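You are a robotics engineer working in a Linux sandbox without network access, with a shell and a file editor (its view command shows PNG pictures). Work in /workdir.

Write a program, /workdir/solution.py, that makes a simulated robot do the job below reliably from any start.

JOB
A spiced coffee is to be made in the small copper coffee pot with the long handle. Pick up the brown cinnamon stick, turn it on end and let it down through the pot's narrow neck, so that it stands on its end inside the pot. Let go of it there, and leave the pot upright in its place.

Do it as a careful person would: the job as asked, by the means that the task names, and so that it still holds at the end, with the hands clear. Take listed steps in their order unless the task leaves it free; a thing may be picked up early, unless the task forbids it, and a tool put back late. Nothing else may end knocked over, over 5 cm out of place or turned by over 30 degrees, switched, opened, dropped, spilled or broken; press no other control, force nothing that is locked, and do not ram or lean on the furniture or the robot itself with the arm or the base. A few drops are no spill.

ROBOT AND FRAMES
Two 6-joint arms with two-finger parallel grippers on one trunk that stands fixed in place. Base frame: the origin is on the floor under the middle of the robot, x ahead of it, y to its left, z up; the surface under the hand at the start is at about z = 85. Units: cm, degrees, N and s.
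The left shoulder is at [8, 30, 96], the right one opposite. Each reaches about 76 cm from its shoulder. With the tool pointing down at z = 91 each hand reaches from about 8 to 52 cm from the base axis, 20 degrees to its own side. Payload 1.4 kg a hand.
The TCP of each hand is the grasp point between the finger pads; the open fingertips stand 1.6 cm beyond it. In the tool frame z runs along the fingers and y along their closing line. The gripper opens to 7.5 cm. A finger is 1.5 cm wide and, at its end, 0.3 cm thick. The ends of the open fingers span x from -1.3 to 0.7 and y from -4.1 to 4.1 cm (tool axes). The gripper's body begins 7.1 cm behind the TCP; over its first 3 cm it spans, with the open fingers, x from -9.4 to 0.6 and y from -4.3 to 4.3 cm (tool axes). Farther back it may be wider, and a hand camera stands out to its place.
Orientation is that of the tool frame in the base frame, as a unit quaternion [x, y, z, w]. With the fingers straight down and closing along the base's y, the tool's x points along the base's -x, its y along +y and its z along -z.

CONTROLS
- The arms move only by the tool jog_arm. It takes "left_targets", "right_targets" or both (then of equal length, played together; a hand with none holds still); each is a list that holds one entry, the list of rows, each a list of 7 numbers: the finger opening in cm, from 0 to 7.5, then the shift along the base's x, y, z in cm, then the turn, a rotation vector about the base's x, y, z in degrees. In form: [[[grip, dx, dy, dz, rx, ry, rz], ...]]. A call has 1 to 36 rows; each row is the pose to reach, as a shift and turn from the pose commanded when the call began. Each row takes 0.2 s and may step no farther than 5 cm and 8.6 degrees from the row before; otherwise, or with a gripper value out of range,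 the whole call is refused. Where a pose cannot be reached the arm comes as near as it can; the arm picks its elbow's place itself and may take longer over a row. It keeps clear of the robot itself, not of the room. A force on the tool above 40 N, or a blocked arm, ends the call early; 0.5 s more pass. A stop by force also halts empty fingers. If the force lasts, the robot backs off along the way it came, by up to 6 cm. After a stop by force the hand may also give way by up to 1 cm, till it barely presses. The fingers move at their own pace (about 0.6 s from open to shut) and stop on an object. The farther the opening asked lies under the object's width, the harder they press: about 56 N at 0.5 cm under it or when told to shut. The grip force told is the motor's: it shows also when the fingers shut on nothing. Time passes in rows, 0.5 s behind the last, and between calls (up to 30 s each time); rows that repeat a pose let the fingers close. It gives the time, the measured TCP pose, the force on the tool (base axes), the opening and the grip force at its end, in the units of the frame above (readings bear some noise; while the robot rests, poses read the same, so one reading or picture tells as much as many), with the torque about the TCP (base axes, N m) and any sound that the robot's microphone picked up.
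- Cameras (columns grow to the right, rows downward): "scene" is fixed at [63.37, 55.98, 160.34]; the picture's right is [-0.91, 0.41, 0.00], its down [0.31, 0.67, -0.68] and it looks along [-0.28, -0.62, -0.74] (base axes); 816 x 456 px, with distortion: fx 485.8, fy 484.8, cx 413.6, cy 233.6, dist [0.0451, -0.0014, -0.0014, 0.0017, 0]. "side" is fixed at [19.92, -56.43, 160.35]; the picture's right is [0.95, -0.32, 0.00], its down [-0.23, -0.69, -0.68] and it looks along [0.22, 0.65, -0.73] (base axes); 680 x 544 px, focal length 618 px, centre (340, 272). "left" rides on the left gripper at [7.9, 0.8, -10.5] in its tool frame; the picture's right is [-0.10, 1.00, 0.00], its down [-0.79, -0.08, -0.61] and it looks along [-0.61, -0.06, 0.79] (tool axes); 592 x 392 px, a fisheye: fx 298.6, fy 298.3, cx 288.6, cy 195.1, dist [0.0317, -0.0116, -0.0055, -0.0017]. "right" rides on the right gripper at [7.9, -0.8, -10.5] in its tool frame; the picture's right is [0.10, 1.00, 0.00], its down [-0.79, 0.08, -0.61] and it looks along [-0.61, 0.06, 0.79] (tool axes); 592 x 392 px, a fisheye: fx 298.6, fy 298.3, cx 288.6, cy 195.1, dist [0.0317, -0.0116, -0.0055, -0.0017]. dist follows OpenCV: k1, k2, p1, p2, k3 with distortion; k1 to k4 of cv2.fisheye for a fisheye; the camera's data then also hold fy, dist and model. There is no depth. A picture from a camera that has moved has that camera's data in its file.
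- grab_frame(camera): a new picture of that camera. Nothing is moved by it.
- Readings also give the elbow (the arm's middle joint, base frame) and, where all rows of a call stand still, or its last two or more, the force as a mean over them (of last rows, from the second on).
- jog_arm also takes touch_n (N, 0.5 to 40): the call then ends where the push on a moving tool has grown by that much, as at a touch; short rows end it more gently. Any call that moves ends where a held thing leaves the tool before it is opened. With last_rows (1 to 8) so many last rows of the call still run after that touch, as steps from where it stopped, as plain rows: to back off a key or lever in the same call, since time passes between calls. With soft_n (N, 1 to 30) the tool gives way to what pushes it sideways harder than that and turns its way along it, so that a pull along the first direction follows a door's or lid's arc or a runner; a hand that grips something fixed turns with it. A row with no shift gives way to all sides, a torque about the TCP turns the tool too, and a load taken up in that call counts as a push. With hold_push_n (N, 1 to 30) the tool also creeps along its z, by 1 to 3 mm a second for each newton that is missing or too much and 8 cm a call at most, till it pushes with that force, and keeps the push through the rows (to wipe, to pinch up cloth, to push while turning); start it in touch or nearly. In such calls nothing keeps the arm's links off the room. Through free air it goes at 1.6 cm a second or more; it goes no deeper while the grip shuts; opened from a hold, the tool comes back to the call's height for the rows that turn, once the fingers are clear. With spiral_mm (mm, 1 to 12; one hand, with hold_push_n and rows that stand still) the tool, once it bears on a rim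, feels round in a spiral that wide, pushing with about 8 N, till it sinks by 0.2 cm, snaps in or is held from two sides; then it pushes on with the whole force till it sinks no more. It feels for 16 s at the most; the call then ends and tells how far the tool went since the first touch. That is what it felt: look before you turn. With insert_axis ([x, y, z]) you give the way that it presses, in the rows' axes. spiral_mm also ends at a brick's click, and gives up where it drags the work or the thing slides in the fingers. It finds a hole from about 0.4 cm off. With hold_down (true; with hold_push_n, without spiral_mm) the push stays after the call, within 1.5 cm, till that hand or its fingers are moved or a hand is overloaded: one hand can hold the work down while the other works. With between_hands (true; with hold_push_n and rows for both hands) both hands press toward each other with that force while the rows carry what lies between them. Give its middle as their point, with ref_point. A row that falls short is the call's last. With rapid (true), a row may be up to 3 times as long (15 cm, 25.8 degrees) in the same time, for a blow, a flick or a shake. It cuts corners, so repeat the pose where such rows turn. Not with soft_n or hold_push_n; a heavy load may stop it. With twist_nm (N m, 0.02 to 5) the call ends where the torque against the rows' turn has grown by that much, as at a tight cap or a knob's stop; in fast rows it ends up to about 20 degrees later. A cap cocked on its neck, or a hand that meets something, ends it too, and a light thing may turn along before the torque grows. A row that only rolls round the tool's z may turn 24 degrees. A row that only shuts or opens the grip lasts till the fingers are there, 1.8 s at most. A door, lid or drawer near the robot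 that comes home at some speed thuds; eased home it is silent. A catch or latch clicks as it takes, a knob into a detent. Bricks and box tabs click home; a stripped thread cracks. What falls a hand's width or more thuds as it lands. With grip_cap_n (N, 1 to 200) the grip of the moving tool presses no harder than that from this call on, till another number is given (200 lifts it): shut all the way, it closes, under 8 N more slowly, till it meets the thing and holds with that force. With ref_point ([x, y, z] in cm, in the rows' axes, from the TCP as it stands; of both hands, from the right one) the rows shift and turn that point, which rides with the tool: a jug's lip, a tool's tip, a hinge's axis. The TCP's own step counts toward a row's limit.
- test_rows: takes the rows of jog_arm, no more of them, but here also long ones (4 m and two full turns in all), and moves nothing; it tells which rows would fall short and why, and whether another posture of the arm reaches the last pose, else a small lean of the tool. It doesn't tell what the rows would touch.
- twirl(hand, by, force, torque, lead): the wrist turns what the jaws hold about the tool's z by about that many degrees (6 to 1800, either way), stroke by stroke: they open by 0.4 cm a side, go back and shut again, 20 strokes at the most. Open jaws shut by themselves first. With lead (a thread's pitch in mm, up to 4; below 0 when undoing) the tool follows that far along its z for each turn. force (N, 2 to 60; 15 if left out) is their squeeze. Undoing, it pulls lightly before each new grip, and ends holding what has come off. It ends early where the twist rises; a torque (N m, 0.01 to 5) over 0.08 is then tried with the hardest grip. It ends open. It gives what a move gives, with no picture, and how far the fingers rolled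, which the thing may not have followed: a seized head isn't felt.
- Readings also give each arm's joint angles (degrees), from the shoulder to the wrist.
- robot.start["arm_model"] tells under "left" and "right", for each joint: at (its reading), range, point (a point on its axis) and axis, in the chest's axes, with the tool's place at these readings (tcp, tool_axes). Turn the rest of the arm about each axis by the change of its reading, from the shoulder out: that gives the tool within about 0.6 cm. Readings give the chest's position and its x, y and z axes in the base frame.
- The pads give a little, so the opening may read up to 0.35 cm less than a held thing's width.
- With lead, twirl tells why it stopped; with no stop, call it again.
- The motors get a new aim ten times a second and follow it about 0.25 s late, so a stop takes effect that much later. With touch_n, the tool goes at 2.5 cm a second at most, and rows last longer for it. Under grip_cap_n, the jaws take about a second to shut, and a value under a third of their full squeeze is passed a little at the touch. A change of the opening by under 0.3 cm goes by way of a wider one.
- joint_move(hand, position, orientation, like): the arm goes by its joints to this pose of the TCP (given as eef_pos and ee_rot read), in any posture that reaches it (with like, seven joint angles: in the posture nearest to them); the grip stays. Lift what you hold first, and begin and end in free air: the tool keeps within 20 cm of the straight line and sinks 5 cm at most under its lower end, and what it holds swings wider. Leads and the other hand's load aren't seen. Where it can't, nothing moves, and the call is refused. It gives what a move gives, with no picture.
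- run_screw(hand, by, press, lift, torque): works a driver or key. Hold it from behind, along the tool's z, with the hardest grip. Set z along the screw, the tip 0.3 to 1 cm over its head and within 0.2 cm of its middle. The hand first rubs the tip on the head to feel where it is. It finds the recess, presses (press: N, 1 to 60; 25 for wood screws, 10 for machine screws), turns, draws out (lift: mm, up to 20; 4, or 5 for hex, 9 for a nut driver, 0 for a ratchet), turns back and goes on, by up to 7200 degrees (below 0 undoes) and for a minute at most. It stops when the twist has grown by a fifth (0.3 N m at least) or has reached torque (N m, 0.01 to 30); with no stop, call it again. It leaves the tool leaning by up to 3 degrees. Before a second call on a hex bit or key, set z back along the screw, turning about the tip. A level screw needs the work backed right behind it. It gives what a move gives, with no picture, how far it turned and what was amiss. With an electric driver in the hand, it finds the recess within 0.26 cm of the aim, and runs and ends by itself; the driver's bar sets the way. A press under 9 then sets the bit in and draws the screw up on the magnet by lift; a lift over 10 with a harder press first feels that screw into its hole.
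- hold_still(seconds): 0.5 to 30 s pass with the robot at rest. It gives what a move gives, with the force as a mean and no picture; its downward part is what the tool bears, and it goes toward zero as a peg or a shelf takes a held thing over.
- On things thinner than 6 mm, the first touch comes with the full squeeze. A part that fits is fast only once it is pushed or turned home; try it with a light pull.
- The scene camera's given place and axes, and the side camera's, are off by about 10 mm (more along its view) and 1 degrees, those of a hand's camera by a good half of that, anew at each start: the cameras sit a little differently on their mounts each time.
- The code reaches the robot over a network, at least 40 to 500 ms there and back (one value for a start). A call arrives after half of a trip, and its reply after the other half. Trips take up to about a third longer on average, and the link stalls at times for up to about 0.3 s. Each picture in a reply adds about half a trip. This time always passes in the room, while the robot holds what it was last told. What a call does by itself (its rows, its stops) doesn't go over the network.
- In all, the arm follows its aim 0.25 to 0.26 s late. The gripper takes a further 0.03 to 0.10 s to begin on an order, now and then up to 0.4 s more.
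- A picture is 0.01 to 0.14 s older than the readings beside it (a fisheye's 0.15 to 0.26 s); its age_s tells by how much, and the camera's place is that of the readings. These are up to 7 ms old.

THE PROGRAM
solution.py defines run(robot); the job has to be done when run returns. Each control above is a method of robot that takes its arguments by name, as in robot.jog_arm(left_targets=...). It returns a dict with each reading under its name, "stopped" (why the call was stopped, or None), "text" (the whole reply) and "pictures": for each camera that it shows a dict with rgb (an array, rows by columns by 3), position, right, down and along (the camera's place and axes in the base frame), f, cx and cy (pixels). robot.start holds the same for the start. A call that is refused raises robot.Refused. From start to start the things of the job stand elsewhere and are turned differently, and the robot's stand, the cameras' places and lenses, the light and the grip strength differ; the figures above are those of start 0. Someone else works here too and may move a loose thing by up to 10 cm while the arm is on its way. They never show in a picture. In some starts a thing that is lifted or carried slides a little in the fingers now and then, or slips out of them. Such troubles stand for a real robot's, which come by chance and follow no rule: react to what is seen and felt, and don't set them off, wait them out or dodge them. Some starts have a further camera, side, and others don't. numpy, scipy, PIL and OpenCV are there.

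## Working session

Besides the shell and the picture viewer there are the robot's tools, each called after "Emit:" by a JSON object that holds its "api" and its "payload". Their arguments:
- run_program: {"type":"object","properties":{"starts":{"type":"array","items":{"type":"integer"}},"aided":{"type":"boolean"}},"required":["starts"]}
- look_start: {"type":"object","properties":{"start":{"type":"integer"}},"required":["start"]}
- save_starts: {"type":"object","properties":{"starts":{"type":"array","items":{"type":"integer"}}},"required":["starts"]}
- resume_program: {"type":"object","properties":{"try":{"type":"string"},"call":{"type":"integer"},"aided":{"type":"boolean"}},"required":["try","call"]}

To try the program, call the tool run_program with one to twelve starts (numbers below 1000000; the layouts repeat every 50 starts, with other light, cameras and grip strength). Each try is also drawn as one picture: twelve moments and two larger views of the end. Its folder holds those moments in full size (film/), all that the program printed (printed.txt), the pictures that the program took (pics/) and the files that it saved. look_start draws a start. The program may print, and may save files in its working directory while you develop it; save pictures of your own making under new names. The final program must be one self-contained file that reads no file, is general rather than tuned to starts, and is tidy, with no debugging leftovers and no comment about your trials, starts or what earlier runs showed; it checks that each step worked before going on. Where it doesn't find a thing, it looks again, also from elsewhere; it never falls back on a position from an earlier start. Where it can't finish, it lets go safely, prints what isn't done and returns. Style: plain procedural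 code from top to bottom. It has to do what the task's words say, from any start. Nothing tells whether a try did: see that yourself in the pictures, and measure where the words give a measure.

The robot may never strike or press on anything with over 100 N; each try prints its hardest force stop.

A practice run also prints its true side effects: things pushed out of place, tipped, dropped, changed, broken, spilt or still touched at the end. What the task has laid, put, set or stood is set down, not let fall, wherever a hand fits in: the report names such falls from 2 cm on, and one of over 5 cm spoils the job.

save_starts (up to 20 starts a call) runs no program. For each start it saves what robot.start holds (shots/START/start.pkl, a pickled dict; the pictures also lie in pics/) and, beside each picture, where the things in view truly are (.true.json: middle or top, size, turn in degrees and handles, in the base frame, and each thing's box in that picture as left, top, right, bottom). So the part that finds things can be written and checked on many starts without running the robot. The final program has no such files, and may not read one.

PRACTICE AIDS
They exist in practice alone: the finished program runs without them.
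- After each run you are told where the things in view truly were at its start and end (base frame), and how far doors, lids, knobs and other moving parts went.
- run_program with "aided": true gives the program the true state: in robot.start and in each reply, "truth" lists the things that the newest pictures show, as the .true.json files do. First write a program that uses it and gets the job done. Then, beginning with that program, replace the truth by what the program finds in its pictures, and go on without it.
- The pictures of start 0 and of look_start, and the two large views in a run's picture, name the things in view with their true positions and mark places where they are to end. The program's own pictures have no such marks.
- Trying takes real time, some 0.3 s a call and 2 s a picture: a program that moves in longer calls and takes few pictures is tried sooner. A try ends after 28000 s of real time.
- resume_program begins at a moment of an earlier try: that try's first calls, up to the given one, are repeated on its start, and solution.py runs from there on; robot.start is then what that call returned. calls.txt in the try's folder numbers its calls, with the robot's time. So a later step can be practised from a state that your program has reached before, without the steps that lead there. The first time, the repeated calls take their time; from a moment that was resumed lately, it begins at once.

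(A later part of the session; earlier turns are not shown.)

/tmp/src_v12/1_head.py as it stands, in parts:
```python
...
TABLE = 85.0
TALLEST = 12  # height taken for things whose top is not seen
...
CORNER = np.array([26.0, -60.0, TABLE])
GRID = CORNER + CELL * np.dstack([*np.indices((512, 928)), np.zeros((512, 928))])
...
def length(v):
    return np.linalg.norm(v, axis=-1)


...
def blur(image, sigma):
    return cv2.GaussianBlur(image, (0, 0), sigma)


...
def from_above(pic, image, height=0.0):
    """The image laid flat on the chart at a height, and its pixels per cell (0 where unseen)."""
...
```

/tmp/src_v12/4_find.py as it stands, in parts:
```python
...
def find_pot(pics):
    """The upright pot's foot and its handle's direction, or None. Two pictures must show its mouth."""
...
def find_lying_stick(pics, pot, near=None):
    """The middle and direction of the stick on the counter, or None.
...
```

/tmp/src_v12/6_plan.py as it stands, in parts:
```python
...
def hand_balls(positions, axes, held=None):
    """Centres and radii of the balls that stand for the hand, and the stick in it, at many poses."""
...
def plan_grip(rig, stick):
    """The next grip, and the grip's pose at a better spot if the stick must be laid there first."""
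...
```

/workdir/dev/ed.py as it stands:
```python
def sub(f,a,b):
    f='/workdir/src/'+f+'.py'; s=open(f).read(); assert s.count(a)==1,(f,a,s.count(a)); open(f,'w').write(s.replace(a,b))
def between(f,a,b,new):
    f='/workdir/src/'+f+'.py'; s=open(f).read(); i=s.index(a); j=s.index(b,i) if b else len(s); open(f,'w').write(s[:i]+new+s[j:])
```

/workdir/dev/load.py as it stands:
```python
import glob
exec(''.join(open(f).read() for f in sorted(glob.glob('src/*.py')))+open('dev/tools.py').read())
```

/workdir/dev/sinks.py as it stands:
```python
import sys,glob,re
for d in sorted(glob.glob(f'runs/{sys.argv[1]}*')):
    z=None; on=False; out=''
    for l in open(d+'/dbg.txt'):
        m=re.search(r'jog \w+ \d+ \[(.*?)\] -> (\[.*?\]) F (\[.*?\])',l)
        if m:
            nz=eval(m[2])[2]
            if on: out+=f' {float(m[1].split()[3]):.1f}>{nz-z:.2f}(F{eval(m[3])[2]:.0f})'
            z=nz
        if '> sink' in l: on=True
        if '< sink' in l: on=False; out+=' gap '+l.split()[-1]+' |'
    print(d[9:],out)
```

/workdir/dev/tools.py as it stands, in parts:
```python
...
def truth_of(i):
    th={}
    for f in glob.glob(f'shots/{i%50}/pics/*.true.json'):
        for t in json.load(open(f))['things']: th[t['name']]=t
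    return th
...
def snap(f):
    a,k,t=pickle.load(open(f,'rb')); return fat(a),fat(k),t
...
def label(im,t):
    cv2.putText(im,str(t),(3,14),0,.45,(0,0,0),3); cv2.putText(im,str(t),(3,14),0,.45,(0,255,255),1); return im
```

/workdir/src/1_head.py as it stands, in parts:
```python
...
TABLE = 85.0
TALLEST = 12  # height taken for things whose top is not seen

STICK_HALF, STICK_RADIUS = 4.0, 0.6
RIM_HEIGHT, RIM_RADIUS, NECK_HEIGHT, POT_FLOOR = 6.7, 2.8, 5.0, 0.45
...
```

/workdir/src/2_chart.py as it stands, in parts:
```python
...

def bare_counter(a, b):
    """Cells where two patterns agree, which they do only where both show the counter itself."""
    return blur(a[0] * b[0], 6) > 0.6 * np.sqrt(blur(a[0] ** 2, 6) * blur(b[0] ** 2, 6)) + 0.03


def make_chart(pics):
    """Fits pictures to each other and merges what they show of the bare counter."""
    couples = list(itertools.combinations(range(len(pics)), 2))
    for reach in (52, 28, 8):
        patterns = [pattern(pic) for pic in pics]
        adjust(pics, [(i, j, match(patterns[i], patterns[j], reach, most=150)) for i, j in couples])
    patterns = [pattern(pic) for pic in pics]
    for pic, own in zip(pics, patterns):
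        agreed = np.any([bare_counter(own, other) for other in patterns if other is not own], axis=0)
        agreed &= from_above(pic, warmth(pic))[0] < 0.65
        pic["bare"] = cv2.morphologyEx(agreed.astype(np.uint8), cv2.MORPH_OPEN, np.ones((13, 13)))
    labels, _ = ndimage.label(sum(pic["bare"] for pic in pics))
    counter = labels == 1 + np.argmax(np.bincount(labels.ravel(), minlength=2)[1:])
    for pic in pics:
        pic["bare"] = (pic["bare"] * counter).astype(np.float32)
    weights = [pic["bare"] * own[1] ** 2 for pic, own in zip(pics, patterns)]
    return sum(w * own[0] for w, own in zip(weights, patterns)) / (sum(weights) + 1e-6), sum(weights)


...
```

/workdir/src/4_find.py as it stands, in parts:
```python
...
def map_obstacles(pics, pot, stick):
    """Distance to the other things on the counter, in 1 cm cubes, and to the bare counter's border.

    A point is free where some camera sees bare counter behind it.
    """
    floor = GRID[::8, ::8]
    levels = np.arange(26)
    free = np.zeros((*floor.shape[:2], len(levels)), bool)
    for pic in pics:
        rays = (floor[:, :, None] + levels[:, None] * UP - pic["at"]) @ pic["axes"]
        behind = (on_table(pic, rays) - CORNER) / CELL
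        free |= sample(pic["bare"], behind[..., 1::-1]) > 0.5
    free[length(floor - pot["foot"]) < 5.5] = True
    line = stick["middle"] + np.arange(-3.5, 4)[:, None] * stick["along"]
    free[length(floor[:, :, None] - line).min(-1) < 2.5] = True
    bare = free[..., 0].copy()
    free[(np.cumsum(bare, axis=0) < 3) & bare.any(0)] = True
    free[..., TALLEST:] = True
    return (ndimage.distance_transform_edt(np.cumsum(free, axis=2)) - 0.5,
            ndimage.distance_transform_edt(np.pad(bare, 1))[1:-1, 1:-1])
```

Emit:
{"api": "run_program", "payload": {"starts": [20,24,26,27,28,29,5], "aided": true}}

```text
start 20: the program ran to its end; ended at 334 s after 140 calls; force stops 0; side effects: none; picture: runs/013_start20/film.png
truly, at the start (base frame, cm): cinnamon stick middle [48.7, -5.9, 85.6], turned 75.0 degrees; copper coffee pot middle [60.9, -9.4, 90.4], turned 158.0 degrees; coffee cup middle [69.2, -22.0, 87.5], turned -180.0 degrees; brass mortar middle [72.0, 25.0, 89.6], turned -180.0 degrees; spirit burner middle [73.2, -42.0, 89.7], turned -90.0 degrees; wick snuffer middle [71.5, -50.1, 86.2], turned 10.0 degrees; nut cracker middle [73.0, 50.0, 88.4], turned -90.0 degrees; brass pestle middle [74.7, 6.0, 86.7], turned -90.0 degrees; vegetable cupboard right drawer middle [63.1, 56.3, 61.6], slid to 0.0 (shut 0.0, open 35.9)
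truly, at the end (base frame, cm): cinnamon stick middle [64.7, -6.2, 89.3], turned -158.0 degrees; copper coffee pot middle [58.7, -4.4, 90.4], turned 157.0 degrees
truly, parts that move: vegetable cupboard right drawer slides from 0 (shut) to 359 (open) mm: 0 at the start, 0 to 0 on the way, 0 at the end; cracker lever turns from -80 (shut) to 0 (open) degrees: -80 at the start, -80 to -80 on the way, -80 at the end; cutlery chest top drawer slides from 0 (shut) to 359 (open) mm: 0 at the start, 0 to 0 on the way, 0 at the end; crockery cupboard left drawer slides from 0 (shut) to 359 (open) mm: 0 at the start, 0 to 0 on the way, 0 at the end; cutlery chest second drawer slides from 0 (shut) to 359 (open) mm: 0 at the start, 0 to 0 on the way, 0 at the end; right balance pan turns from -9 (shut) to 9 (open) degrees: 0 at the start, 0 to 0 on the way, 0 at the end; balance beam turns from -7 (shut) to 7 (open) degrees: 0 at the start, 0 to 0 on the way, 0 at the end; left balance pan turns from -9 (shut) to 9 (open) degrees: 0 at the start, 0 to 0 on the way, 0 at the end
Trouble: things are no longer where they were
The cinnamon stick stands in the pot.

start 24: the program ran to its end; ended at 145 s after 62 calls; force stops 0; side effects: none; picture: runs/013_start24/film.png
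truly, at the start (base frame, cm): cinnamon stick middle [54.7, 14.3, 85.6], turned 103.0 degrees; copper coffee pot middle [47.1, -9.5, 90.4], turned -47.0 degrees; brass mortar middle [67.0, 30.0, 89.6], turned -180.0 degrees; coffee cup middle [64.2, -17.0, 87.5], turned -180.0 degrees; spirit burner middle [68.2, -37.0, 89.7], turned -90.0 degrees; wick snuffer middle [66.5, -45.1, 86.2], turned 10.0 degrees; brass pestle middle [69.7, 11.0, 86.7], turned -90.0 degrees; nut cracker middle [68.0, 55.0, 88.4], turned -90.0 degrees; cutlery chest second drawer middle [57.4, 13.3, 56.2], slid to 0.0 (shut 0.0, open 35.9); brass weight middle [80.0, 19.0, 86.3], turned -90.0 degrees; garlic clove middle [83.0, 33.1, 86.1], turned 180.0 degrees; brass weight middle [80.0, 13.5, 86.7], turned -90.0 degrees; saucer middle [83.0, 35.0, 85.8], turned -180.0 degrees; garlic clove middle [83.0, 34.9, 86.1], turned 180.0 degrees; garlic clove middle [83.0, 36.7, 86.1], turned 180.0 degrees
truly, at the end (base frame, cm): cinnamon stick middle [43.6, -5.9, 89.4], turned 108.0 degrees; copper coffee pot middle [47.0, -9.5, 90.4], turned -47.0 degrees; brass mortar middle [67.0, 30.0, 89.6], turned -180.0 degrees; coffee cup middle [64.2, -17.0, 87.5], turned -180.0 degrees; wick snuffer middle [66.5, -45.1, 86.2], turned 10.0 degrees; spirit burner middle [68.2, -37.0, 89.7], turned -90.0 degrees
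truly, parts that move: cutlery chest second drawer slides from 0 (shut) to 359 (open) mm: 0 at the start, 0 to 0 on the way, 0 at the end; cracker lever turns from -80 (shut) to 0 (open) degrees: -80 at the start, -80 to -80 on the way, -80 at the end; right balance pan turns from -9 (shut) to 9 (open) degrees: 0 at the start, 0 to 0 on the way, 0 at the end; left balance pan turns from -9 (shut) to 9 (open) degrees: 0 at the start, 0 to 0 on the way, 0 at the end; balance beam turns from -7 (shut) to 7 (open) degrees: 0 at the start, 0 to 0 on the way, 0 at the end
The cinnamon stick stands in the pot.

start 26: the program ran to its end; ended at 151 s after 70 calls; force stops 0; side effects: none; picture: runs/013_start26/film.png
truly, at the start (base frame, cm): cinnamon stick middle [47.9, 1.9, 85.6], turned -76.0 degrees; copper coffee pot middle [38.2, -13.9, 90.4], turned 137.0 degrees; wick snuffer middle [66.5, -40.1, 86.2], turned 10.0 degrees; brass mortar middle [67.0, 35.0, 89.6], turned -180.0 degrees; spirit burner middle [68.2, -32.0, 89.7], turned -90.0 degrees; coffee cup middle [64.2, -12.0, 87.5], turned -180.0 degrees; brass pestle middle [69.7, 16.0, 86.7], turned -90.0 degrees; brass weight middle [80.0, 24.0, 86.3], turned -90.0 degrees; nut cracker middle [68.0, 60.0, 88.4], turned -90.0 degrees; brass weight middle [80.0, 18.5, 86.7], turned -90.0 degrees; brass weight middle [80.0, 13.0, 87.1], turned -90.0 degrees; garlic clove middle [83.0, 38.1, 86.1], turned 180.0 degrees; saucer middle [83.0, 40.0, 85.8], turned -180.0 degrees; garlic clove middle [83.0, 39.9, 86.1], turned 180.0 degrees
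truly, at the end (base frame, cm): cinnamon stick middle [43.0, -17.7, 89.2], turned -19.0 degrees; copper coffee pot middle [38.2, -13.9, 90.4], turned 137.0 degrees; brass mortar middle [67.0, 35.0, 89.6], turned -180.0 degrees; wick snuffer middle [66.5, -40.1, 86.2], turned 10.0 degrees; spirit burner middle [68.2, -32.0, 89.7], turned -90.0 degrees
truly, parts that move: left balance pan turns from -9 (shut) to 9 (open) degrees: 0 at the start, 0 to 0 on the way, 0 at the end; right balance pan turns from -9 (shut) to 9 (open) degrees: 0 at the start, 0 to 0 on the way, 0 at the end; cutlery chest second drawer slides from 0 (shut) to 359 (open) mm: 0 at the start, 0 to 0 on the way, 0 at the end
The cinnamon stick stands in the pot.

start 27: the program ran to its end; ended at 131 s after 68 calls; force stops 0; side effects: none; picture: runs/013_start27/film.png
truly, at the start (base frame, cm): cinnamon stick middle [48.9, 17.8, 85.6], turned 85.0 degrees; copper coffee pot middle [54.1, -5.2, 90.4], turned 46.0 degrees; brass mortar middle [72.0, 30.0, 89.6], turned -180.0 degrees; coffee cup middle [69.2, -17.0, 87.5], turned -180.0 degrees; wick snuffer middle [71.5, -45.1, 86.2], turned 10.0 degrees; spirit burner middle [73.2, -37.0, 89.7], turned -90.0 degrees; brass pestle middle [74.7, 11.0, 86.7], turned -90.0 degrees; nut cracker middle [73.0, 55.0, 88.4], turned -90.0 degrees; cutlery chest second drawer middle [62.4, 13.3, 56.2], slid to 0.0 (shut 0.0, open 35.9)
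truly, at the end (base frame, cm): cinnamon stick middle [49.4, -8.8, 89.2], turned -175.0 degrees; copper coffee pot middle [54.1, -5.3, 90.4], turned 43.0 degrees
truly, parts that move: cutlery chest second drawer slides from 0 (shut) to 359 (open) mm: 0 at the start, 0 to 0 on the way, 0 at the end; cutlery chest top drawer slides from 0 (shut) to 359 (open) mm: 0 at the start, 0 to 0 on the way, 0 at the end; crockery cupboard left drawer slides from 0 (shut) to 359 (open) mm: 0 at the start, 0 to 0 on the way, 0 at the end
The cinnamon stick stands in the pot.

start 28: the program ran to its end; ended at 237 s after 104 calls; force stops 0; side effects: none; picture: runs/013_start28/film.png
truly, at the start (base frame, cm): cinnamon stick middle [60.9, 1.4, 85.6], turned 52.0 degrees; copper coffee pot middle [41.1, -15.9, 90.4], turned 17.0 degrees; coffee cup middle [64.2, -22.0, 87.5], turned -180.0 degrees; brass mortar middle [67.0, 25.0, 89.6], turned -180.0 degrees; spirit burner middle [68.2, -42.0, 89.7], turned -90.0 degrees; wick snuffer middle [66.5, -50.1, 86.2], turned 10.0 degrees; nut cracker middle [68.0, 50.0, 88.4], turned -90.0 degrees; brass pestle middle [69.7, 6.0, 86.7], turned -90.0 degrees; cracker lever middle [68.0, 59.1, 101.8], turned to -80.0 degrees (shut -80.0, open 0.0); cutlery chest second drawer middle [57.4, 8.3, 56.2], slid to 0.0 (shut 0.0, open 35.9); brass weight middle [80.0, 14.0, 86.3], turned -90.0 degrees; saucer middle [83.0, 30.0, 85.8], turned -180.0 degrees; garlic clove middle [83.0, 29.9, 86.1], turned 180.0 degrees; garlic clove middle [83.0, 28.1, 86.1], turned 180.0 degrees; garlic clove middle [83.0, 31.7, 86.1], turned 180.0 degrees
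truly, at the end (base frame, cm): cinnamon stick middle [36.2, -17.0, 89.4], turned 141.0 degrees; copper coffee pot middle [41.0, -15.9, 90.4], turned 16.0 degrees; coffee cup middle [64.8, -22.0, 87.5], turned 176.0 degrees; brass mortar middle [67.0, 25.0, 89.6], turned -180.0 degrees
truly, parts that move: cracker lever turns from -80 (shut) to 0 (open) degrees: -80 at the start, -80 to -80 on the way, -80 at the end; cutlery chest second drawer slides from 0 (shut) to 359 (open) mm: 0 at the start, 0 to 0 on the way, 0 at the end; right balance pan turns from -9 (shut) to 9 (open) degrees: 0 at the start, 0 to 0 on the way, 0 at the end; left balance pan turns from -9 (shut) to 9 (open) degrees: 0 at the start, 0 to 0 on the way, 0 at the end; balance beam turns from -7 (shut) to 7 (open) degrees: 0 at the start, 0 to 0 on the way, 0 at the end; cutlery chest top drawer slides from 0 (shut) to 359 (open) mm: 0 at the start, 0 to 0 on the way, 0 at the end
The cinnamon stick stands in the pot.

start 29: the program ran to its end; ended at 223 s after 108 calls; force stops 0; side effects: none; picture: runs/013_start29/film.png
truly, at the start (base frame, cm): cinnamon stick middle [58.8, 10.8, 85.6], turned -14.0 degrees; copper coffee pot middle [57.2, -1.6, 90.4], turned -89.0 degrees; wick snuffer middle [71.5, -40.1, 86.2], turned 10.0 degrees; brass mortar middle [72.0, 35.0, 89.6], turned -180.0 degrees; spirit burner middle [73.2, -32.0, 89.7], turned -90.0 degrees; coffee cup middle [69.2, -12.0, 87.5], turned -180.0 degrees; brass pestle middle [74.7, 16.0, 86.7], turned -90.0 degrees; cutlery chest second drawer middle [62.4, 18.3, 56.2], slid to 0.0 (shut 0.0, open 35.9)
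truly, at the end (base frame, cm): cinnamon stick middle [56.0, 4.0, 89.2], turned -32.0 degrees; copper coffee pot middle [57.0, -1.4, 90.4], turned -89.0 degrees
truly, parts that move: cutlery chest second drawer slides from 0 (shut) to 359 (open) mm: 0 at the start, 0 to 0 on the way, 0 at the end; cutlery chest top drawer slides from 0 (shut) to 359 (open) mm: 0 at the start, 0 to 0 on the way, 0 at the end; balance beam turns from -7 (shut) to 7 (open) degrees: 0 at the start, 0 to 0 on the way, 0 at the end; crockery cupboard left drawer slides from 0 (shut) to 359 (open) mm: 0 at the start, 0 to 0 on the way, 0 at the end; left balance pan turns from -9 (shut) to 9 (open) degrees: 0 at the start, 0 to 0 on the way, 0 at the end; right balance pan turns from -9 (shut) to 9 (open) degrees: 0 at the start, 0 to 0 on the way, 0 at the end
The cinnamon stick stands in the pot.

start 5: the program ran to its end; ended at 256 s after 121 calls; force stops 0; side effects: none; picture: runs/013_start5/film.png
truly, at the start (base frame, cm): cinnamon stick middle [60.0, 1.7, 85.6], turned 6.0 degrees; copper coffee pot middle [46.6, -9.6, 90.4], turned 47.0 degrees; coffee cup middle [69.2, -22.0, 87.5], turned -180.0 degrees; brass mortar middle [72.0, 25.0, 89.6], turned -180.0 degrees; spirit burner middle [73.2, -42.0, 89.7], turned -90.0 degrees; wick snuffer middle [71.5, -50.1, 86.2], turned 10.0 degrees; nut cracker middle [73.0, 50.0, 88.4], turned -90.0 degrees; brass pestle middle [74.7, 6.0, 86.7], turned -90.0 degrees; vegetable cupboard right drawer middle [63.1, 56.3, 61.6], slid to 0.0 (shut 0.0, open 35.9)
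truly, at the end (base frame, cm): cinnamon stick middle [43.9, -12.4, 89.3], turned -122.0 degrees; copper coffee pot middle [46.6, -9.6, 90.4], turned 47.0 degrees
truly, parts that move: vegetable cupboard right drawer slides from 0 (shut) to 359 (open) mm: 0 at the start, 0 to 0 on the way, 0 at the end; cracker lever turns from -80 (shut) to 0 (open) degrees: -80 at the start, -80 to -80 on the way, -80 at the end; cutlery chest top drawer slides from 0 (shut) to 359 (open) mm: 0 at the start, 0 to 0 on the way, 0 at the end; balance beam turns from -7 (shut) to 7 (open) degrees: 0 at the start, 0 to 0 on the way, 0 at the end; left balance pan turns from -9 (shut) to 9 (open) degrees: 0 at the start, 0 to 0 on the way, 0 at the end; right balance pan turns from -9 (shut) to 9 (open) degrees: 0 at the start, 0 to 0 on the way, 0 at the end; cutlery chest second drawer slides from 0 (shut) to 359 (open) mm: 0 at the start, 0 to 0 on the way, 0 at the end
The cinnamon stick stands in the pot.
```

```bash
cd /workdir && python3 dev/sum.py 013; python3 dev/sinks.py 013; grep -n -v "lag\|grab\|place_on" runs/013_start28/dbg.txt | cut -c1-250 | sed -n 36,80p
```

```text
013_start5 255.8s Lrelay r[10, 0] s-38 c[3, 4] | REND r[0] s30 c[3] | oo | o | REL z89.5 off0.5 lean1 | o => z89.3 lean10
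013_start20 334.3s Rrelay r[10, 0] s-45 c[5, 4] | [23] POT [-2.2  5.   0. ] tilt 0 | [27]  pick_up ('things are no longer where they were') | Rrelay r[0, 0] s-45 c[2, 4] | REND r[0] s30 c[4] | o | REL z89.6 off0.8 lean5 | o => z89.3 lean13
013_start24 144.5s LEND r[0] s30 c[3] | o | REL z89.5 off0.1 lean0 | o => z89.4 lean0
013_start26 150.5s REND r[0] s30 c[4] | oo | REL z89.4 off0.5 lean8 | o => z89.2 lean18
013_start27 130.9s LEND r[0] s30 c[6] | o | REL z89.5 off0.5 lean2 | o => z89.2 lean20
013_start28 237.0s Rrelay r[6, 0] s-45 c[4, 4] | REND r[0] s30 c[3] | o | REL z89.4 off0.4 lean0 | o => z89.4 lean0
013_start29 223.2s Lrelay r[10, 0] s-45 c[5, 5] | LEND r[0] s30 c[5] | o | REL z89.6 off0.4 lean1 | o => z89.2 lean19
start20  -2.2>-2.20(F2) gap 0.05 | -2.1>-2.10(F1) gap 0.03 | -1.8>-1.76(F1) -0.2>0.00(F4) -0.2>-0.01(F3) -0.2>-0.02(F3) gap 0.10 | -1.4>-0.17(F-0) -1.2>-0.54(F1) -0.6>-0.55(F2) gap 0.07 |
start24  -2.0>-2.08(F2) gap 0.01 | -1.3>-1.27(F2) gap 0.04 |
start26  -1.7>-1.51(F3) -0.2>-0.01(F1) -0.2>-0.01(F3) -0.2>-0.01(F3) gap 0.21 | -1.2>-1.21(F0) gap 0.04 |
start27  -1.2>-1.12(F1) -0.2>0.00(F2) -0.2>0.00(F2) -0.2>-0.01(F2) gap 0.18 | -1.6>-1.49(F1) -0.2>-0.02(F1) -0.2>-0.06(F3) gap 0.05 |
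start28  -1.9>-1.75(F2) -0.2>-0.01(F2) -0.2>0.00(F2) -0.2>-0.01(F3) gap 0.11 | -1.6>-1.58(F2) gap 0.06 | -1.8>-1.26(F2) -0.5>-0.21(F3) -0.3>-0.05(F4) -0.3>-0.25(F4) gap 0.05 | -1.3>-1.30(F2) gap -0.06 |
start29  -1.9>-1.67(F2) -0.2>-0.01(F2) -0.2>-0.02(F3) -0.2>-0.01(F4) gap 0.10 | -1.1>-0.73(F1) -0.3>-0.32(F1) gap 0.03 | -1.9>-1.78(F1) -0.2>-0.12(F2) gap 0.03 | -1.3>-1.12(F2) -0.2>-0.03(F2) -0.2>-0.01(F2) -0.2>-0.04(F3) gap 0.10 |
start5  -2.0>-1.82(F2) -0.2>0.00(F1) -0.2>-0.01(F5) -0.2>-0.01(F1) gap 0.13 | -1.3>-1.21(F1) -0.2>0.01(F1) -0.2>-0.03(F3) gap 0.09 | -2.0>-1.88(F1) -0.2>0.00(F2) -0.2>-0.01(F2) -0.2>-0.02(F1) gap 0.12 | -1.3>-1.29(F2) gap 0.02 |
58:  42.8  22    err left [-0.26  0.17  0.44] [ 2.06 -3.79 -1.41] tool ([ 31.88  30.32 112.57],z[ 0.57 -0.35 -0.74]y[0.59 0.81 0.07])
59:  42.8  22    < find_pot {foot=[ 36.48 -17.22  85.  ] handle=18.00}
60:  42.8  22  < survey (pic,pic,pic,pic,pic,pic,pic,pic)
61:  42.8  22  < find_lying_stick {middle=[60.94  1.52 85.6 ] along=[0.61 0.79 0.  ]}
62:  42.8  22  > plan_grip  {middle=[60.94  1.52 85.6 ] along=[0.61 0.79 0.  ]} 
63:  42.8  22  < plan_grip ({position=[61.64  2.61 86.69] axes=z[ 0.49  0.51 -0.7 ]y[-0.79  0.61 -0.1 ] middle=[60.94  1.52 85.6 ] angle=232.28 roll=6.00 slant=-45.00 shift=-2.00 cost=3.74 hand=right},{position=[ 58.17 -10.72  86.7 ] axes=z[ 0.09  0.
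64:  42.8  22  > pick_up  {position=[61.64  2.61 86.69] axes=z[ 0.49  0.51 -0.7 ]y[-0.79  0.61 -0.1 ] middle=[60.94  1.52 85.6 ] angle=232.28 roll=6.00 slant=-45.00 shift=-2.00 cost=3.74 hand=right} 
65:  42.8  22    > travel  right [ 28.43  48.46  46.35  27.3   77.33 -20.61] 12 
66:  62.6  23      jog right 34 [  3.2   29.97  32.72 -10.82   4.25 -20.69  16.55] -> [61.98, 2.44, 101.8] F [-1.3, -0.4, 0.9] w 3.23 0.0 q [ 28.1  48.   46.   27.8  77.1 -20.6] 
70:  62.6  24    err right [ 0.1  -0.04 -0.43] [-1.09  0.38 -0.01] tool ([ 62.08   2.4  101.37],z[ 0.62  0.58 -0.53]y[-0.75  0.63 -0.2 ])
74:  62.6  26    err left [-0.23  0.2   0.42] [ 2.12 -3.72 -1.38] tool ([ 31.86  30.32 112.51],z[ 0.57 -0.35 -0.74]y[0.59 0.81 0.07])
76:  62.6  27    < find_pot {foot=[ 36.47 -17.24  85.  ] handle=18.00}
77:  62.6  27    < find_lying_stick {middle=[60.92  1.62 85.6 ] along=[0.62 0.79 0.  ]}
78:  69.1  28    jog right 11 [  3.2   -0.06   0.24 -10.24  -4.23   8.51  -0.02] -> [61.9, 2.87, 91.82] F [-7.0, -3.7, -1.6] w 3.23 0.0 q [ 28.6  57.   46.2  27.5  77.4 -20.2] 
82:  69.1  29    err right [ 0.08 -0.02 -0.32] [-1.18  0.2   0.06] tool ([61.98  2.85 91.5 ],z[ 0.54  0.53 -0.65]y[-0.77  0.62 -0.14])
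86:  69.1  31    err left [-0.24  0.2   0.4 ] [ 2.07 -3.82 -1.35] tool ([ 31.84  30.31 112.48],z[ 0.57 -0.35 -0.74]y[0.59 0.81 0.07])
88:  69.1  32    < find_pot {foot=[ 36.48 -17.25  85.  ] handle=20.00}
89:  69.1  32    < find_lying_stick {middle=[61.01  1.62 85.6 ] along=[0.62 0.79 0.  ]}
90:  69.1  32    > settle  right [61.72  2.71 86.69] z[ 0.5   0.51 -0.7 ]y[-0.78  0.62 -0.1 ] 0.25 {rise=1.80}
91:  75.6  33      jog right 11 [ 2.68 -0.11 -0.1  -3.05 -1.12  2.57  0.02] -> [61.92, 2.89, 88.86] F [-1.6, -0.9, 0.6] w 2.62 0.0 q [ 28.5  60.6  44.8  27.9  77.2 -20.3] 
93:  75.6  33    < settle 0.09
96:  75.6  34    err right [ 0.04  0.02 -0.29] [-1.31  0.2   0.21] tool ([61.96  2.91 88.57],z[ 0.52  0.52 -0.68]y[-0.78  0.61 -0.12])
97:  75.6  34    > sink  right [61.72  2.71 86.69] z[ 0.5   0.51 -0.7 ]y[-0.78  0.62 -0.1 ] 
98:  79.5  35      jog right 13 [ 2.68 -0.24 -0.13 -1.9  -0.83  1.53 -0.  ] -> [61.73, 2.74, 87.11] F [-7.7, -4.4, 1.6] w 2.62 0.2 q [ 28.5  62.3  44.4  28.2  77.2 -20.3] 
100:  81.1  36      jog right 4 [ 2.68 -0.03 -0.02 -0.2  -0.09  0.16 -0.  ] -> [61.74, 2.79, 87.1] F [-6.5, -4.1, 2.2] w 2.62 0.0 q [ 28.5  62.5  44.1  28.3  77.2 -20.2] 
102:  82.7  37      jog right 4 [ 2.68 -0.03 -0.02 -0.2  -0.09  0.16  0.  ] -> [61.74, 2.81, 87.1] F [-2.3, -1.3, 2.2] w 2.62 0.1 q [ 28.5  62.5  44.1  28.3  77.2 -20.2] 
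104:  84.3  38      jog right 4 [ 2.68 -0.03 -0.02 -0.2  -0.09  0.16 -0.  ] -> [61.75, 2.8, 87.09] F [2.8, 0.8, 3.4] w 2.62 0.2 q [ 28.5  62.5  44.1  28.3  77.2 -20.2] 
106:  84.3  38    < sink 0.11
107:  87.2  39    TRUE cinnamon stick {'centre': [60.9, 1.4, 85.6], 'size': [8.0, 1.2, 1.2], 'yaw': 52.0, 'tilt': 1}
108:  87.2  39    jog right 5 [0. 0. 0. 0. 0. 0. 0.] -> [61.85, 2.85, 87.03] F [1.9, 0.8, 3.1] w 1.03 19.2 q [ 28.5  62.7  44.   28.   76.9 -20.2] 
110:  89.0  40    TRUE cinnamon stick {'centre': [61.0, 1.5, 85.6], 'size': [8.0, 1.2, 1.2], 'yaw': 52.0, 'tilt': 1}
111:  89.0  40    jog right 5 [0. 0. 0. 0. 0. 0. 0.] -> [61.87, 2.88, 87.02] F [-6.5, -2.7, 1.8] w 0.99 55.2 q [ 28.5  62.9  43.6  28.3  76.9 -20.2] 
113:  92.0  41    TRUE cinnamon stick {'centre': [61.2, 1.6, 87.1], 'size': [8.0, 1.2, 1.2], 'yaw': 52.0, 'tilt': 0}
114:  92.0  41    jog right 11 [ 0.    0.67  0.4   4.35  2.08 -3.78  0.14] -> [62.07, 3.1, 88.73] F [5.2, 3.0, -0.4] w 0.99 55.1 q [ 28.5  62.   42.2  29.2  76.9 -20.2] 
116:  92.0  41  > lay_down  {position=[ 58.17 -10.72  86.7 ] axes=z[ 0.09  0.7  -0.71]y[-0.99  0.13  0.  ] middle=[ 58.  -12.   85.6] angle=262.50 roll=0.00 slant=-45.00 shift=-2.00 cost=3.86 hand=right} 
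117:  92.0  41    > travel  right [ 11.49  54.35  49.08  54.05  46.93 -63.24] 3 {middle=[ 1.9   0.   -0.32] along=[ 0.7   0.   -0.71]} 
118:  97.0  42      TRUE cinnamon stick {'centre': [58.3, -12.1, 89.3], 'size': [8.0, 1.2, 1.2], 'yaw': 83.0, 'tilt': 3}
119:  97.0  42      jog right 21 [  0.    -3.57 -13.73   0.48   0.07   3.39  30.56] -> [58.45, -10.62, 90.75] F [-6.7, -0.4, -0.8] w 0.99 55.4 q [ 11.6  53.4  49.7  53.9  47.  -63.3] 
123:  97.0  43    err right [ 0.11  0.3  -0.27] [-1.25  0.25  0.64] tool ([ 58.56 -10.32  90.48],z[ 0.13  0.71 -0.69]y[-0.99  0.12 -0.06])
124:  97.0  43    > settle  right [ 58.17 -10.72  86.7 ] z[ 0.09  0.7  -0.71]y[-0.99  0.13  0.  ] 0.80 {rise=1.50}
125: 100.2  44      TRUE cinnamon stick {'centre': [58.2, -12.4, 87.2], 'size': [8.0, 1.2, 1.2], 'yaw': 83.0, 'tilt': 5}
126: 100.2  44      jog right 9 [ 0.   -0.19 -0.39 -2.33 -0.44  2.33 -0.55] -> [58.41, -10.89, 88.6] F [-2.7, -0.1, 0.7] w 0.99 56.0 q [ 11.3  55.6  50.   53.3  47.  -63.1] 
128: 100.2  44    < settle 0.25
129: 100.2  44    > sink  right [ 58.17 -10.72  86.7 ] z[ 0.09  0.7  -0.71]y[-0.99  0.13  0.  ] 
130: 103.2  45      TRUE cinnamon stick {'centre': [58.0, -12.4, 85.6], 'size': [8.0, 1.2, 1.2], 'yaw': 83.0, 'tilt': 6}
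```

View /workdir/runs/013_start28/film.png

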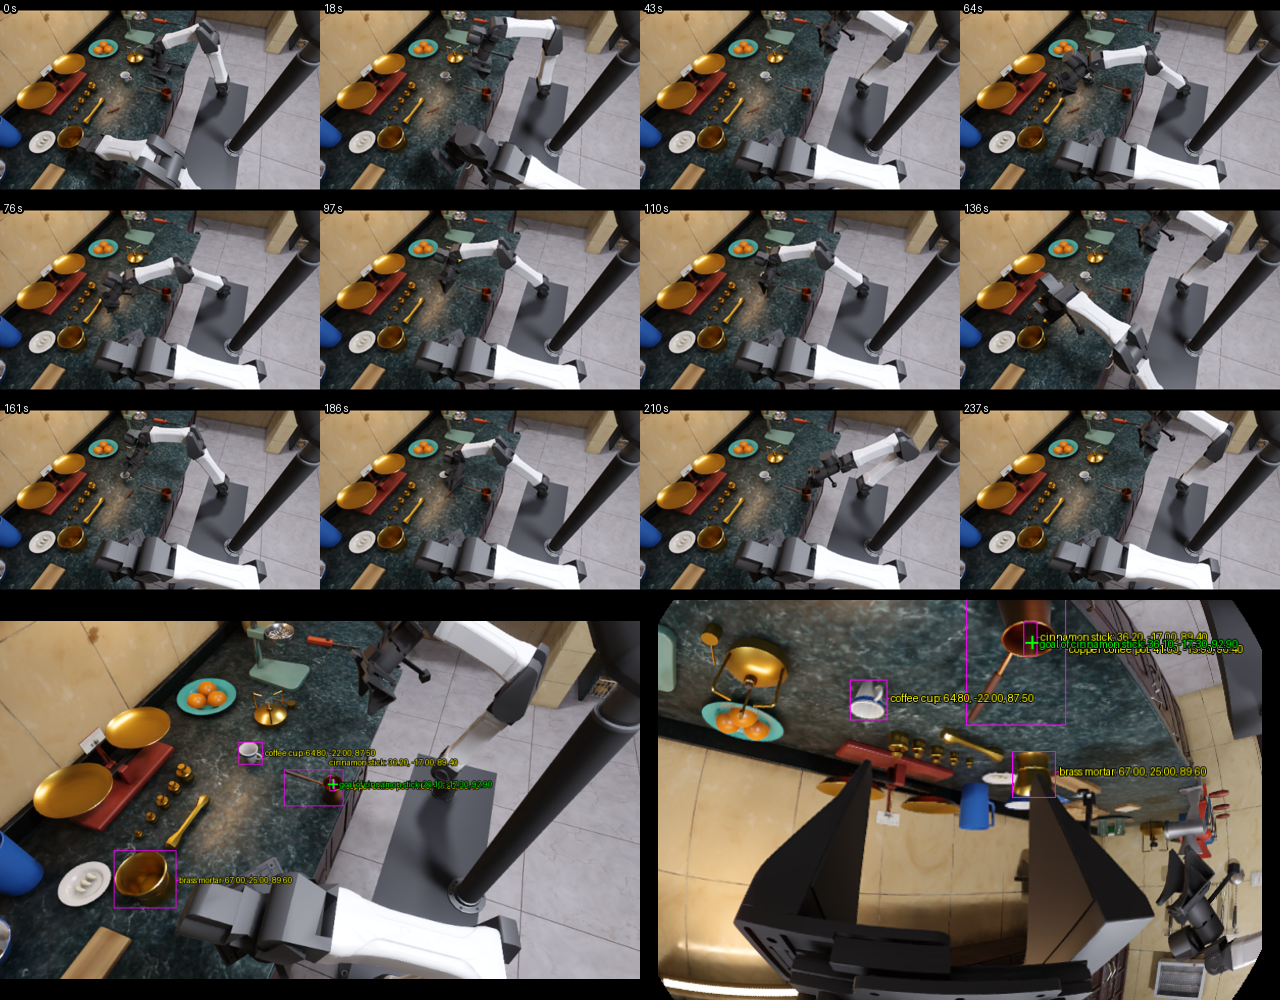

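```bash
cd /workdir && ls runs/013_start28/pics | head -100 | tr '\n' ' '; ls runs/013_start28/film; grep -n "< plan_grip" runs/013_start28/dbg.txt; cat > dev/t7.py <<'E'
exec(open('dev/load.py').read())
ims=[]
for f in sorted(glob.glob('runs/013_start28/snap_*_plan_grip.pkl')):
    (rig,stick),k,t=snap(f)
    g,l=plan_grip(rig,stick)
    for x in (g,l):
        if x:
            c,r=hand_balls(x['position'][None],x['axes'][None]); c=c[0]
            gaps=ndimage.map_coordinates(rig["room"], np.moveaxis(c - CORNER, -1, 0), order=1, mode="nearest")-r
            cup=np.array([64.2,-22,85]); d=c-cup
            tg=np.hypot((length(d[:,:2])-3.2).clip(0),(d[:,2]-5).clip(0))-r
            i=tg.argmin(); print(f[-25:],gaps.min(),gaps.argmin(),tg.min(),i,c[i])
    h=(rig['room']<0).sum(-1)
    im=cv2.applyColorMap((h*20).astype(np.uint8),cv2.COLORMAP_JET)[::-1,::-1]
    ims.append(cv2.resize(im,None,fx=7,fy=7,interpolation=0))
    print(h[32:46,32:46])
cv2.imwrite('pics/a.png',np.vstack(ims))
print(truth_of(8).get('coffee cup'))
E
python3 dev/t7.py
```

```text
000_left.json 000_left.png 000_right.json 000_right.png 000_scene.json 000_scene.png 000_side.json 000_side.png 008_right.json 008_right.png 011_right.json 011_right.png 013_right.json 013_right.png 017_left.json 017_left.png 020_left.json 020_left.png 022_left.json 022_left.png 025_scene.json 025_scene.png 026_right.json 026_right.png 027_left.json 027_left.png 028_side.json 028_side.png 031_right.json 031_right.png 032_scene.json 032_scene.png 033_left.json 033_left.png 034_side.json 034_side.png 037_right.json 037_right.png 038_scene.json 038_scene.png 039_left.json 039_left.png 040_side.json 040_side.png 043_right.json 043_right.png 055_right.json 055_right.png 066_right.json 066_right.png 068_right.json 068_right.png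 072_left.json 072_left.png 075_left.json 075_left.png 077_scene.json 077_scene.png 078_right.json 078_right.png 079_left.json 079_left.png 080_side.json 080_side.png 083_right.json 083_right.png 084_scene.json 084_scene.png 085_left.json 085_left.png 086_side.json 086_side.png 088_right.json 088_right.png 089_scene.json 089_scene.png 090_left.json 090_left.png 091_side.json 091_side.png 093_right.json 093_right.png 105_right.json 105_right.png 106_scene.json 106_scene.png 107_left.json 107_left.png 108_side.json 108_side.png 110_right.json 110_right.png 114_right.json 114_right.png 121_right.json 121_right.png 122_scene.json 122_scene.png 123_left.json 123_left.png 00_0s.png
01_18s.png
02_43s.png
03_64s.png
04_76s.png
05_97s.png
06_110s.png
07_136s.png
08_161s.png
09_186s.png
10_210s.png
11_237s.png
63:  42.8  22  < plan_grip ({position=[61.64  2.61 86.69] axes=z[ 0.49  0.51 -0.7 ]y[-0.79  0.61 -0.1 ] middle=[60.94  1.52 85.6 ] angle=232.28 roll=6.00 slant=-45.00 shift=-2.00 cost=3.74 hand=right},{position=[ 58.17 -10.72  86.7 ] axes=z[ 0.09  0.7  -0.71]y[-0.99  0.13  0.  ] middle=[ 58.  -12.   85.6] angle=262.50 roll=0.00 slant=-45.00 shift=-2.00 cost=3.86 hand=right})
179: 141.5  63  < plan_grip ({position=[ 57.75 -14.79  86.67] axes=z[ 0.07  0.5  -0.87]y[ 0.99 -0.13  0.  ] middle=[ 58.1  -12.22  85.6 ] angle=82.35 roll=0.00 slant=30.00 shift=-2.20 cost=3.07 hand=right},None)
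28/snap_022_plan_grip.pkl 5.535072708129883 7 12.032638390212979 20 [52.6  -8.72 88.73]
28/snap_022_plan_grip.pkl 6.904188346862793 11 2.9044687124076556 20 [ 56.28 -25.09  88.75]
[[0 0 0 0 0 0 0 0 0 0 0 0 0 0]
 [0 0 0 0 0 0 0 0 0 0 0 0 0 0]
 [0 0 0 0 0 0 0 0 0 0 0 0 0 0]
 [0 0 0 0 0 0 0 0 0 0 0 0 0 0]
 [0 0 0 0 0 0 0 0 0 0 0 0 0 0]
 [0 0 0 0 0 0 0 0 0 0 0 0 0 0]
 [0 0 0 0 0 0 0 0 0 0 0 0 0 0]
 [0 0 0 0 0 0 0 0 0 0 0 0 0 0]
 [0 0 0 0 0 0 0 0 0 0 0 0 0 0]
 [0 0 0 4 5 7 0 0 0 0 0 0 0 0]
 [0 0 0 4 5 6 6 6 0 0 0 0 0 0]
 [0 0 0 2 5 5 5 0 0 0 0 0 0 0]
 [0 0 0 1 4 1 0 0 0 0 0 0 0 0]
 [0 0 1 1 2 0 0 0 0 0 0 0 0 0]]
28/snap_063_plan_grip.pkl 4.799376201629639 5 -0.8599606608919359 5 [ 60.24 -22.59  90.48]
[[0 0 0 0 0 0 0 0 0 0 0 0 0 0]
 [0 0 0 0 0 0 0 0 0 0 0 0 0 0]
 [0 0 0 0 0 0 0 0 0 0 0 0 0 0]
 [0 0 0 0 0 0 0 0 0 0 0 0 0 0]
 [0 0 0 0 0 0 0 0 0 0 0 0 0 0]
 [0 0 0 0 0 0 0 0 0 0 0 0 0 0]
 [0 0 0 0 0 0 0 0 0 0 0 0 0 0]
 [0 0 0 0 0 0 0 0 0 0 0 0 0 0]
 [0 0 0 0 0 0 0 0 0 0 0 0 0 0]
 [0 0 0 4 5 0 0 0 0 0 0 0 0 0]
 [0 0 0 3 5 6 6 6 0 0 0 0 0 0]
 [0 0 0 2 5 5 5 5 0 0 0 0 0 0]
 [0 0 0 1 4 5 0 0 0 0 0 0 0 0]
 [0 0 1 1 2 0 0 0 0 0 0 0 0 0]]
{'name': 'coffee cup', 'centre': [69.2, -17.0, 87.5], 'size': [7.4, 5.8, 5.1], 'yaw': -180.0, 'tilt': 0, 'foot_top_z': [85.0, 90.1], 'box': [15, 361, 54, 394]}
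```

```bash
cd /workdir && cat > dev/t7.py <<'E'
exec(open('dev/load.py').read())
(pics,),k,t=snap('runs/013_start28/snap_063_find_pot.pkl')
ims=[]
for p in pics:
    im=np.dstack([from_above(p,p['rgb'][...,c])[0] for c in (2,1,0)])
    im=np.ascontiguousarray((255*(im/255)**.6).astype(np.uint8))
    cs,_=cv2.findContours(p['bare'].astype(np.uint8),cv2.RETR_LIST,cv2.CHAIN_APPROX_NONE)
    im[p['bare']<.5,2]=np.minimum(255,im[p['bare']<.5,2].astype(int)+70)
    cv2.drawContours(im,cs,-1,(0,255,0),1)
    cv2.circle(im,(int((-22+60)*8),int((65-26)*8)),23,(0,255,255),1)
    ims.append(label(cv2.resize(im[200:440,190:430][::-1,::-1],(340,340)),p['at'].round()))
cv2.imwrite('pics/a.png',np.vstack([np.hstack(ims[:4]),np.hstack(ims[4:])]))
E
python3 dev/t7.py
```

```text
(no output)
```

View /workdir/pics/a.png

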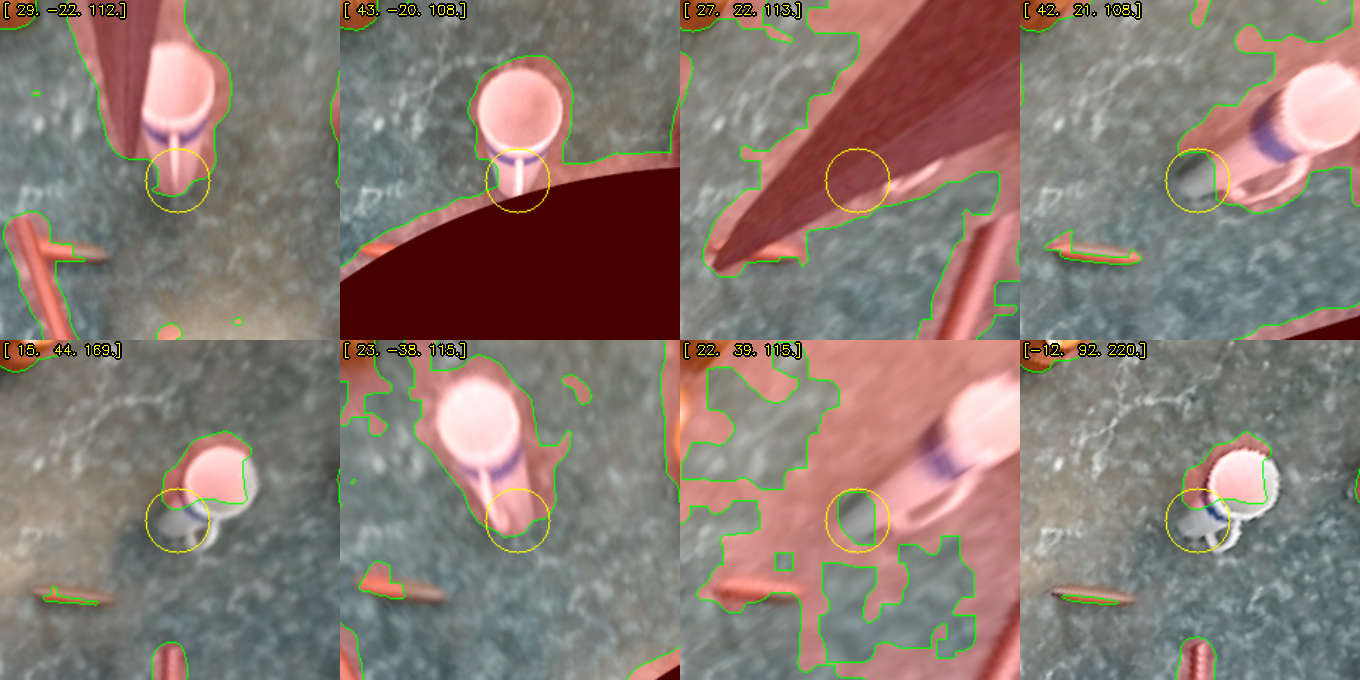

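```bash
cd /workdir && ls shots | tr '\n' ' '; python3 - <<'E'
exec(open('dev/load.py').read())
for k,v in truth_of(28).items(): print(k,{a:v[a] for a in ('centre','size','yaw') if a in v})
E
cp -r src /tmp/src_v13
python3 - <<'E'
exec(open('dev/ed.py').read())
between('2_chart','def bare_counter','def make_chart','''def bare_counter(pics, patterns, i, j):
    """Cells where two pictures from unlike directions agree, as they do only on the counter itself."""
    a, b = patterns[i][0], patterns[j][0]
    rays = [(GRID - pics[k]["at"]) / (pics[k]["at"][2] - TABLE) for k in (i, j)]
    alike = blur(a * b, 6) > 0.6 * np.sqrt(blur(a * a, 6) * blur(b * b, 6)) + 0.03
    return alike & (length(rays[0] - rays[1]) > 0.4)


''')
sub('2_chart','''    for pic, own in zip(pics, patterns):
        agreed = np.any([bare_counter(own, other) for other in patterns if other is not own], axis=0)
''','''    agreements = {couple: bare_counter(pics, patterns, *couple) for couple in couples}
    for i, pic in enumerate(pics):
        agreed = np.any([cells for couple, cells in agreements.items() if i in couple], axis=0)
''')
sub('4_find','''    free[..., TALLEST:] = True
    return (ndimage.distance_transform_edt(np.cumsum(free, axis=2)) - 0.5,
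            ndimage.distance_transform_edt(np.pad(bare, 1))[1:-1, 1:-1])
''','''    free[..., TALLEST:] = True
    free[ndimage.distance_transform_edt(free[..., :3].all(-1)) > OVERHANG] = True
    return ndimage.distance_transform_edt(free) - 0.5, ndimage.distance_transform_edt(np.pad(bare, 1))[1:-1, 1:-1]
''')
sub('1_head','''TALLEST = 12  # height taken for things whose top is not seen
''','''TALLEST = 12  # height taken for things whose top is not seen
OVERHANG = 2  # how far a thing may stand out beyond its foot
''')
E
cat > dev/t9.py <<'E'
import os
os.environ['OMP_NUM_THREADS']='1'; os.environ['OPENBLAS_NUM_THREADS']='1'
exec(open('dev/load.py').read())
cv2.setNumThreads(1)
from multiprocessing import Pool
def one(a):
    f,noside=a
    (pics,),k,t=snap(f)
    if len(pics)<7: return
    if noside: 
        i=[i for i,p in enumerate(pics) if p.get('model')!='fisheye'][-1]; pics=[p for j,p in enumerate(pics) if j!=i]
    for p in pics: p['at'],p['axes']=p['read']
    make_chart(pics); pot=find_pot(pics); st=find_lying_stick(pics,pot) if pot else None
    for p in pics: p['rgb']=p['rgb'].astype(np.uint8); p['bare']=p['bare'].astype(np.uint8)
    n=int(f.split('start')[1].split('/')[0])
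    pickle.dump((pics,pot,st),open(f'/tmp/surv/{n}_{noside}.pkl','wb')); return n,noside,pot is not None,st is not None
os.makedirs('/tmp/surv',exist_ok=True)
fs={}
for d in sorted(glob.glob('runs/0*')):
    s=sorted(glob.glob(d+'/snap_*_find_pot.pkl'))
    if s: fs[int(d.split('start')[1])]=s[0]
print(sorted(fs))
with Pool(2) as p:
    print([r for r in p.imap(one,[(f,s) for f in fs.values() for s in (0,1)])])
E
time python3 dev/t9.py
```

```text
0 1 10 11 12 13 14 15 16 17 18 19 2 20 21 22 23 24 25 26 27 28 29 3 4 5 6 7 8 9 cinnamon stick {'centre': [60.9, 1.4, 85.6], 'size': [8.0, 1.2, 1.2], 'yaw': 52.0}
copper coffee pot {'centre': [41.1, -15.9, 90.4], 'size': [16.6, 6.4, 10.7], 'yaw': 17.0}
coffee cup {'centre': [64.2, -22.0, 87.5], 'size': [7.4, 5.8, 5.1], 'yaw': -180.0}
brass mortar {'centre': [67.0, 25.0, 89.6], 'size': [11.2, 10.7, 9.2], 'yaw': -180.0}
spirit burner {'centre': [68.2, -42.0, 89.7], 'size': [11.2, 11.6, 9.5], 'yaw': -90.0}
wick snuffer {'centre': [66.5, -50.1, 86.2], 'size': [8.1, 3.1, 2.5], 'yaw': 10.0}
nut cracker {'centre': [68.0, 50.0, 88.4], 'size': [26.0, 8.0, 6.8], 'yaw': -90.0}
brass pestle {'centre': [69.7, 6.0, 86.7], 'size': [18.0, 3.6, 3.6], 'yaw': -90.0}
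cracker lever {'centre': [68.0, 59.1, 101.8]}
cutlery chest second drawer {'centre': [57.4, 8.3, 56.2]}
brass weight {'centre': [80.0, 14.0, 86.3], 'size': [2.1, 2.1, 2.7], 'yaw': -90.0}
saucer {'centre': [83.0, 30.0, 85.8], 'size': [11.6, 11.6, 1.7], 'yaw': -180.0}
garlic clove {'centre': [83.0, 31.7, 86.1], 'size': [2.8, 1.4, 1.2], 'yaw': 180.0}
[0, 1, 2, 3, 4, 5, 6, 7, 8, 9, 10, 11, 12, 13, 14, 15, 16, 17, 18, 19, 20, 21, 22, 23, 24, 25, 26, 27, 28, 29]
[None, None, None, None, None, None, None, None, None, None, (5, 0, True, True), (5, 1, True, True), None, None, (10, 0, True, True), (10, 1, True, True), (11, 0, True, True), (11, 1, True, True), (12, 0, True, True), (12, 1, True, True), (21, 0, True, True), (21, 1, True, True), (23, 0, True, True), (23, 1, True, True), (25, 0, True, True), (25, 1, True, True), (13, 0, True, True), (13, 1, True, True), (14, 0, True, True), (14, 1, True, True), (15, 0, True, True), (15, 1, True, True), (16, 0, True, True), (16, 1, True, True), (17, 0, True, True), (17, 1, True, True), (7, 0, True, True), (7, 1, True, True), (8, 0, True, True), (8, 1, True, True), (9, 0, True, True), (9, 1, True, True), (18, 0, True, True), (18, 1, True, True), (19, 0, True, True), (19, 1, True, True), (20, 0, True, True), (20, 1, True, True), (22, 0, True, True), (22, 1, True, True), (24, 0, True, True), (24, 1, True, True), (26, 0, True, True), (26, 1, True, True), (27, 0, True, True), (27, 1, True, True), (28, 0, True, True), (28, 1, True, True), (29, 0, True, True), (29, 1, True, True)]
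real	3m16.253s
user	6m17.541s
sys	0m8.215s
```

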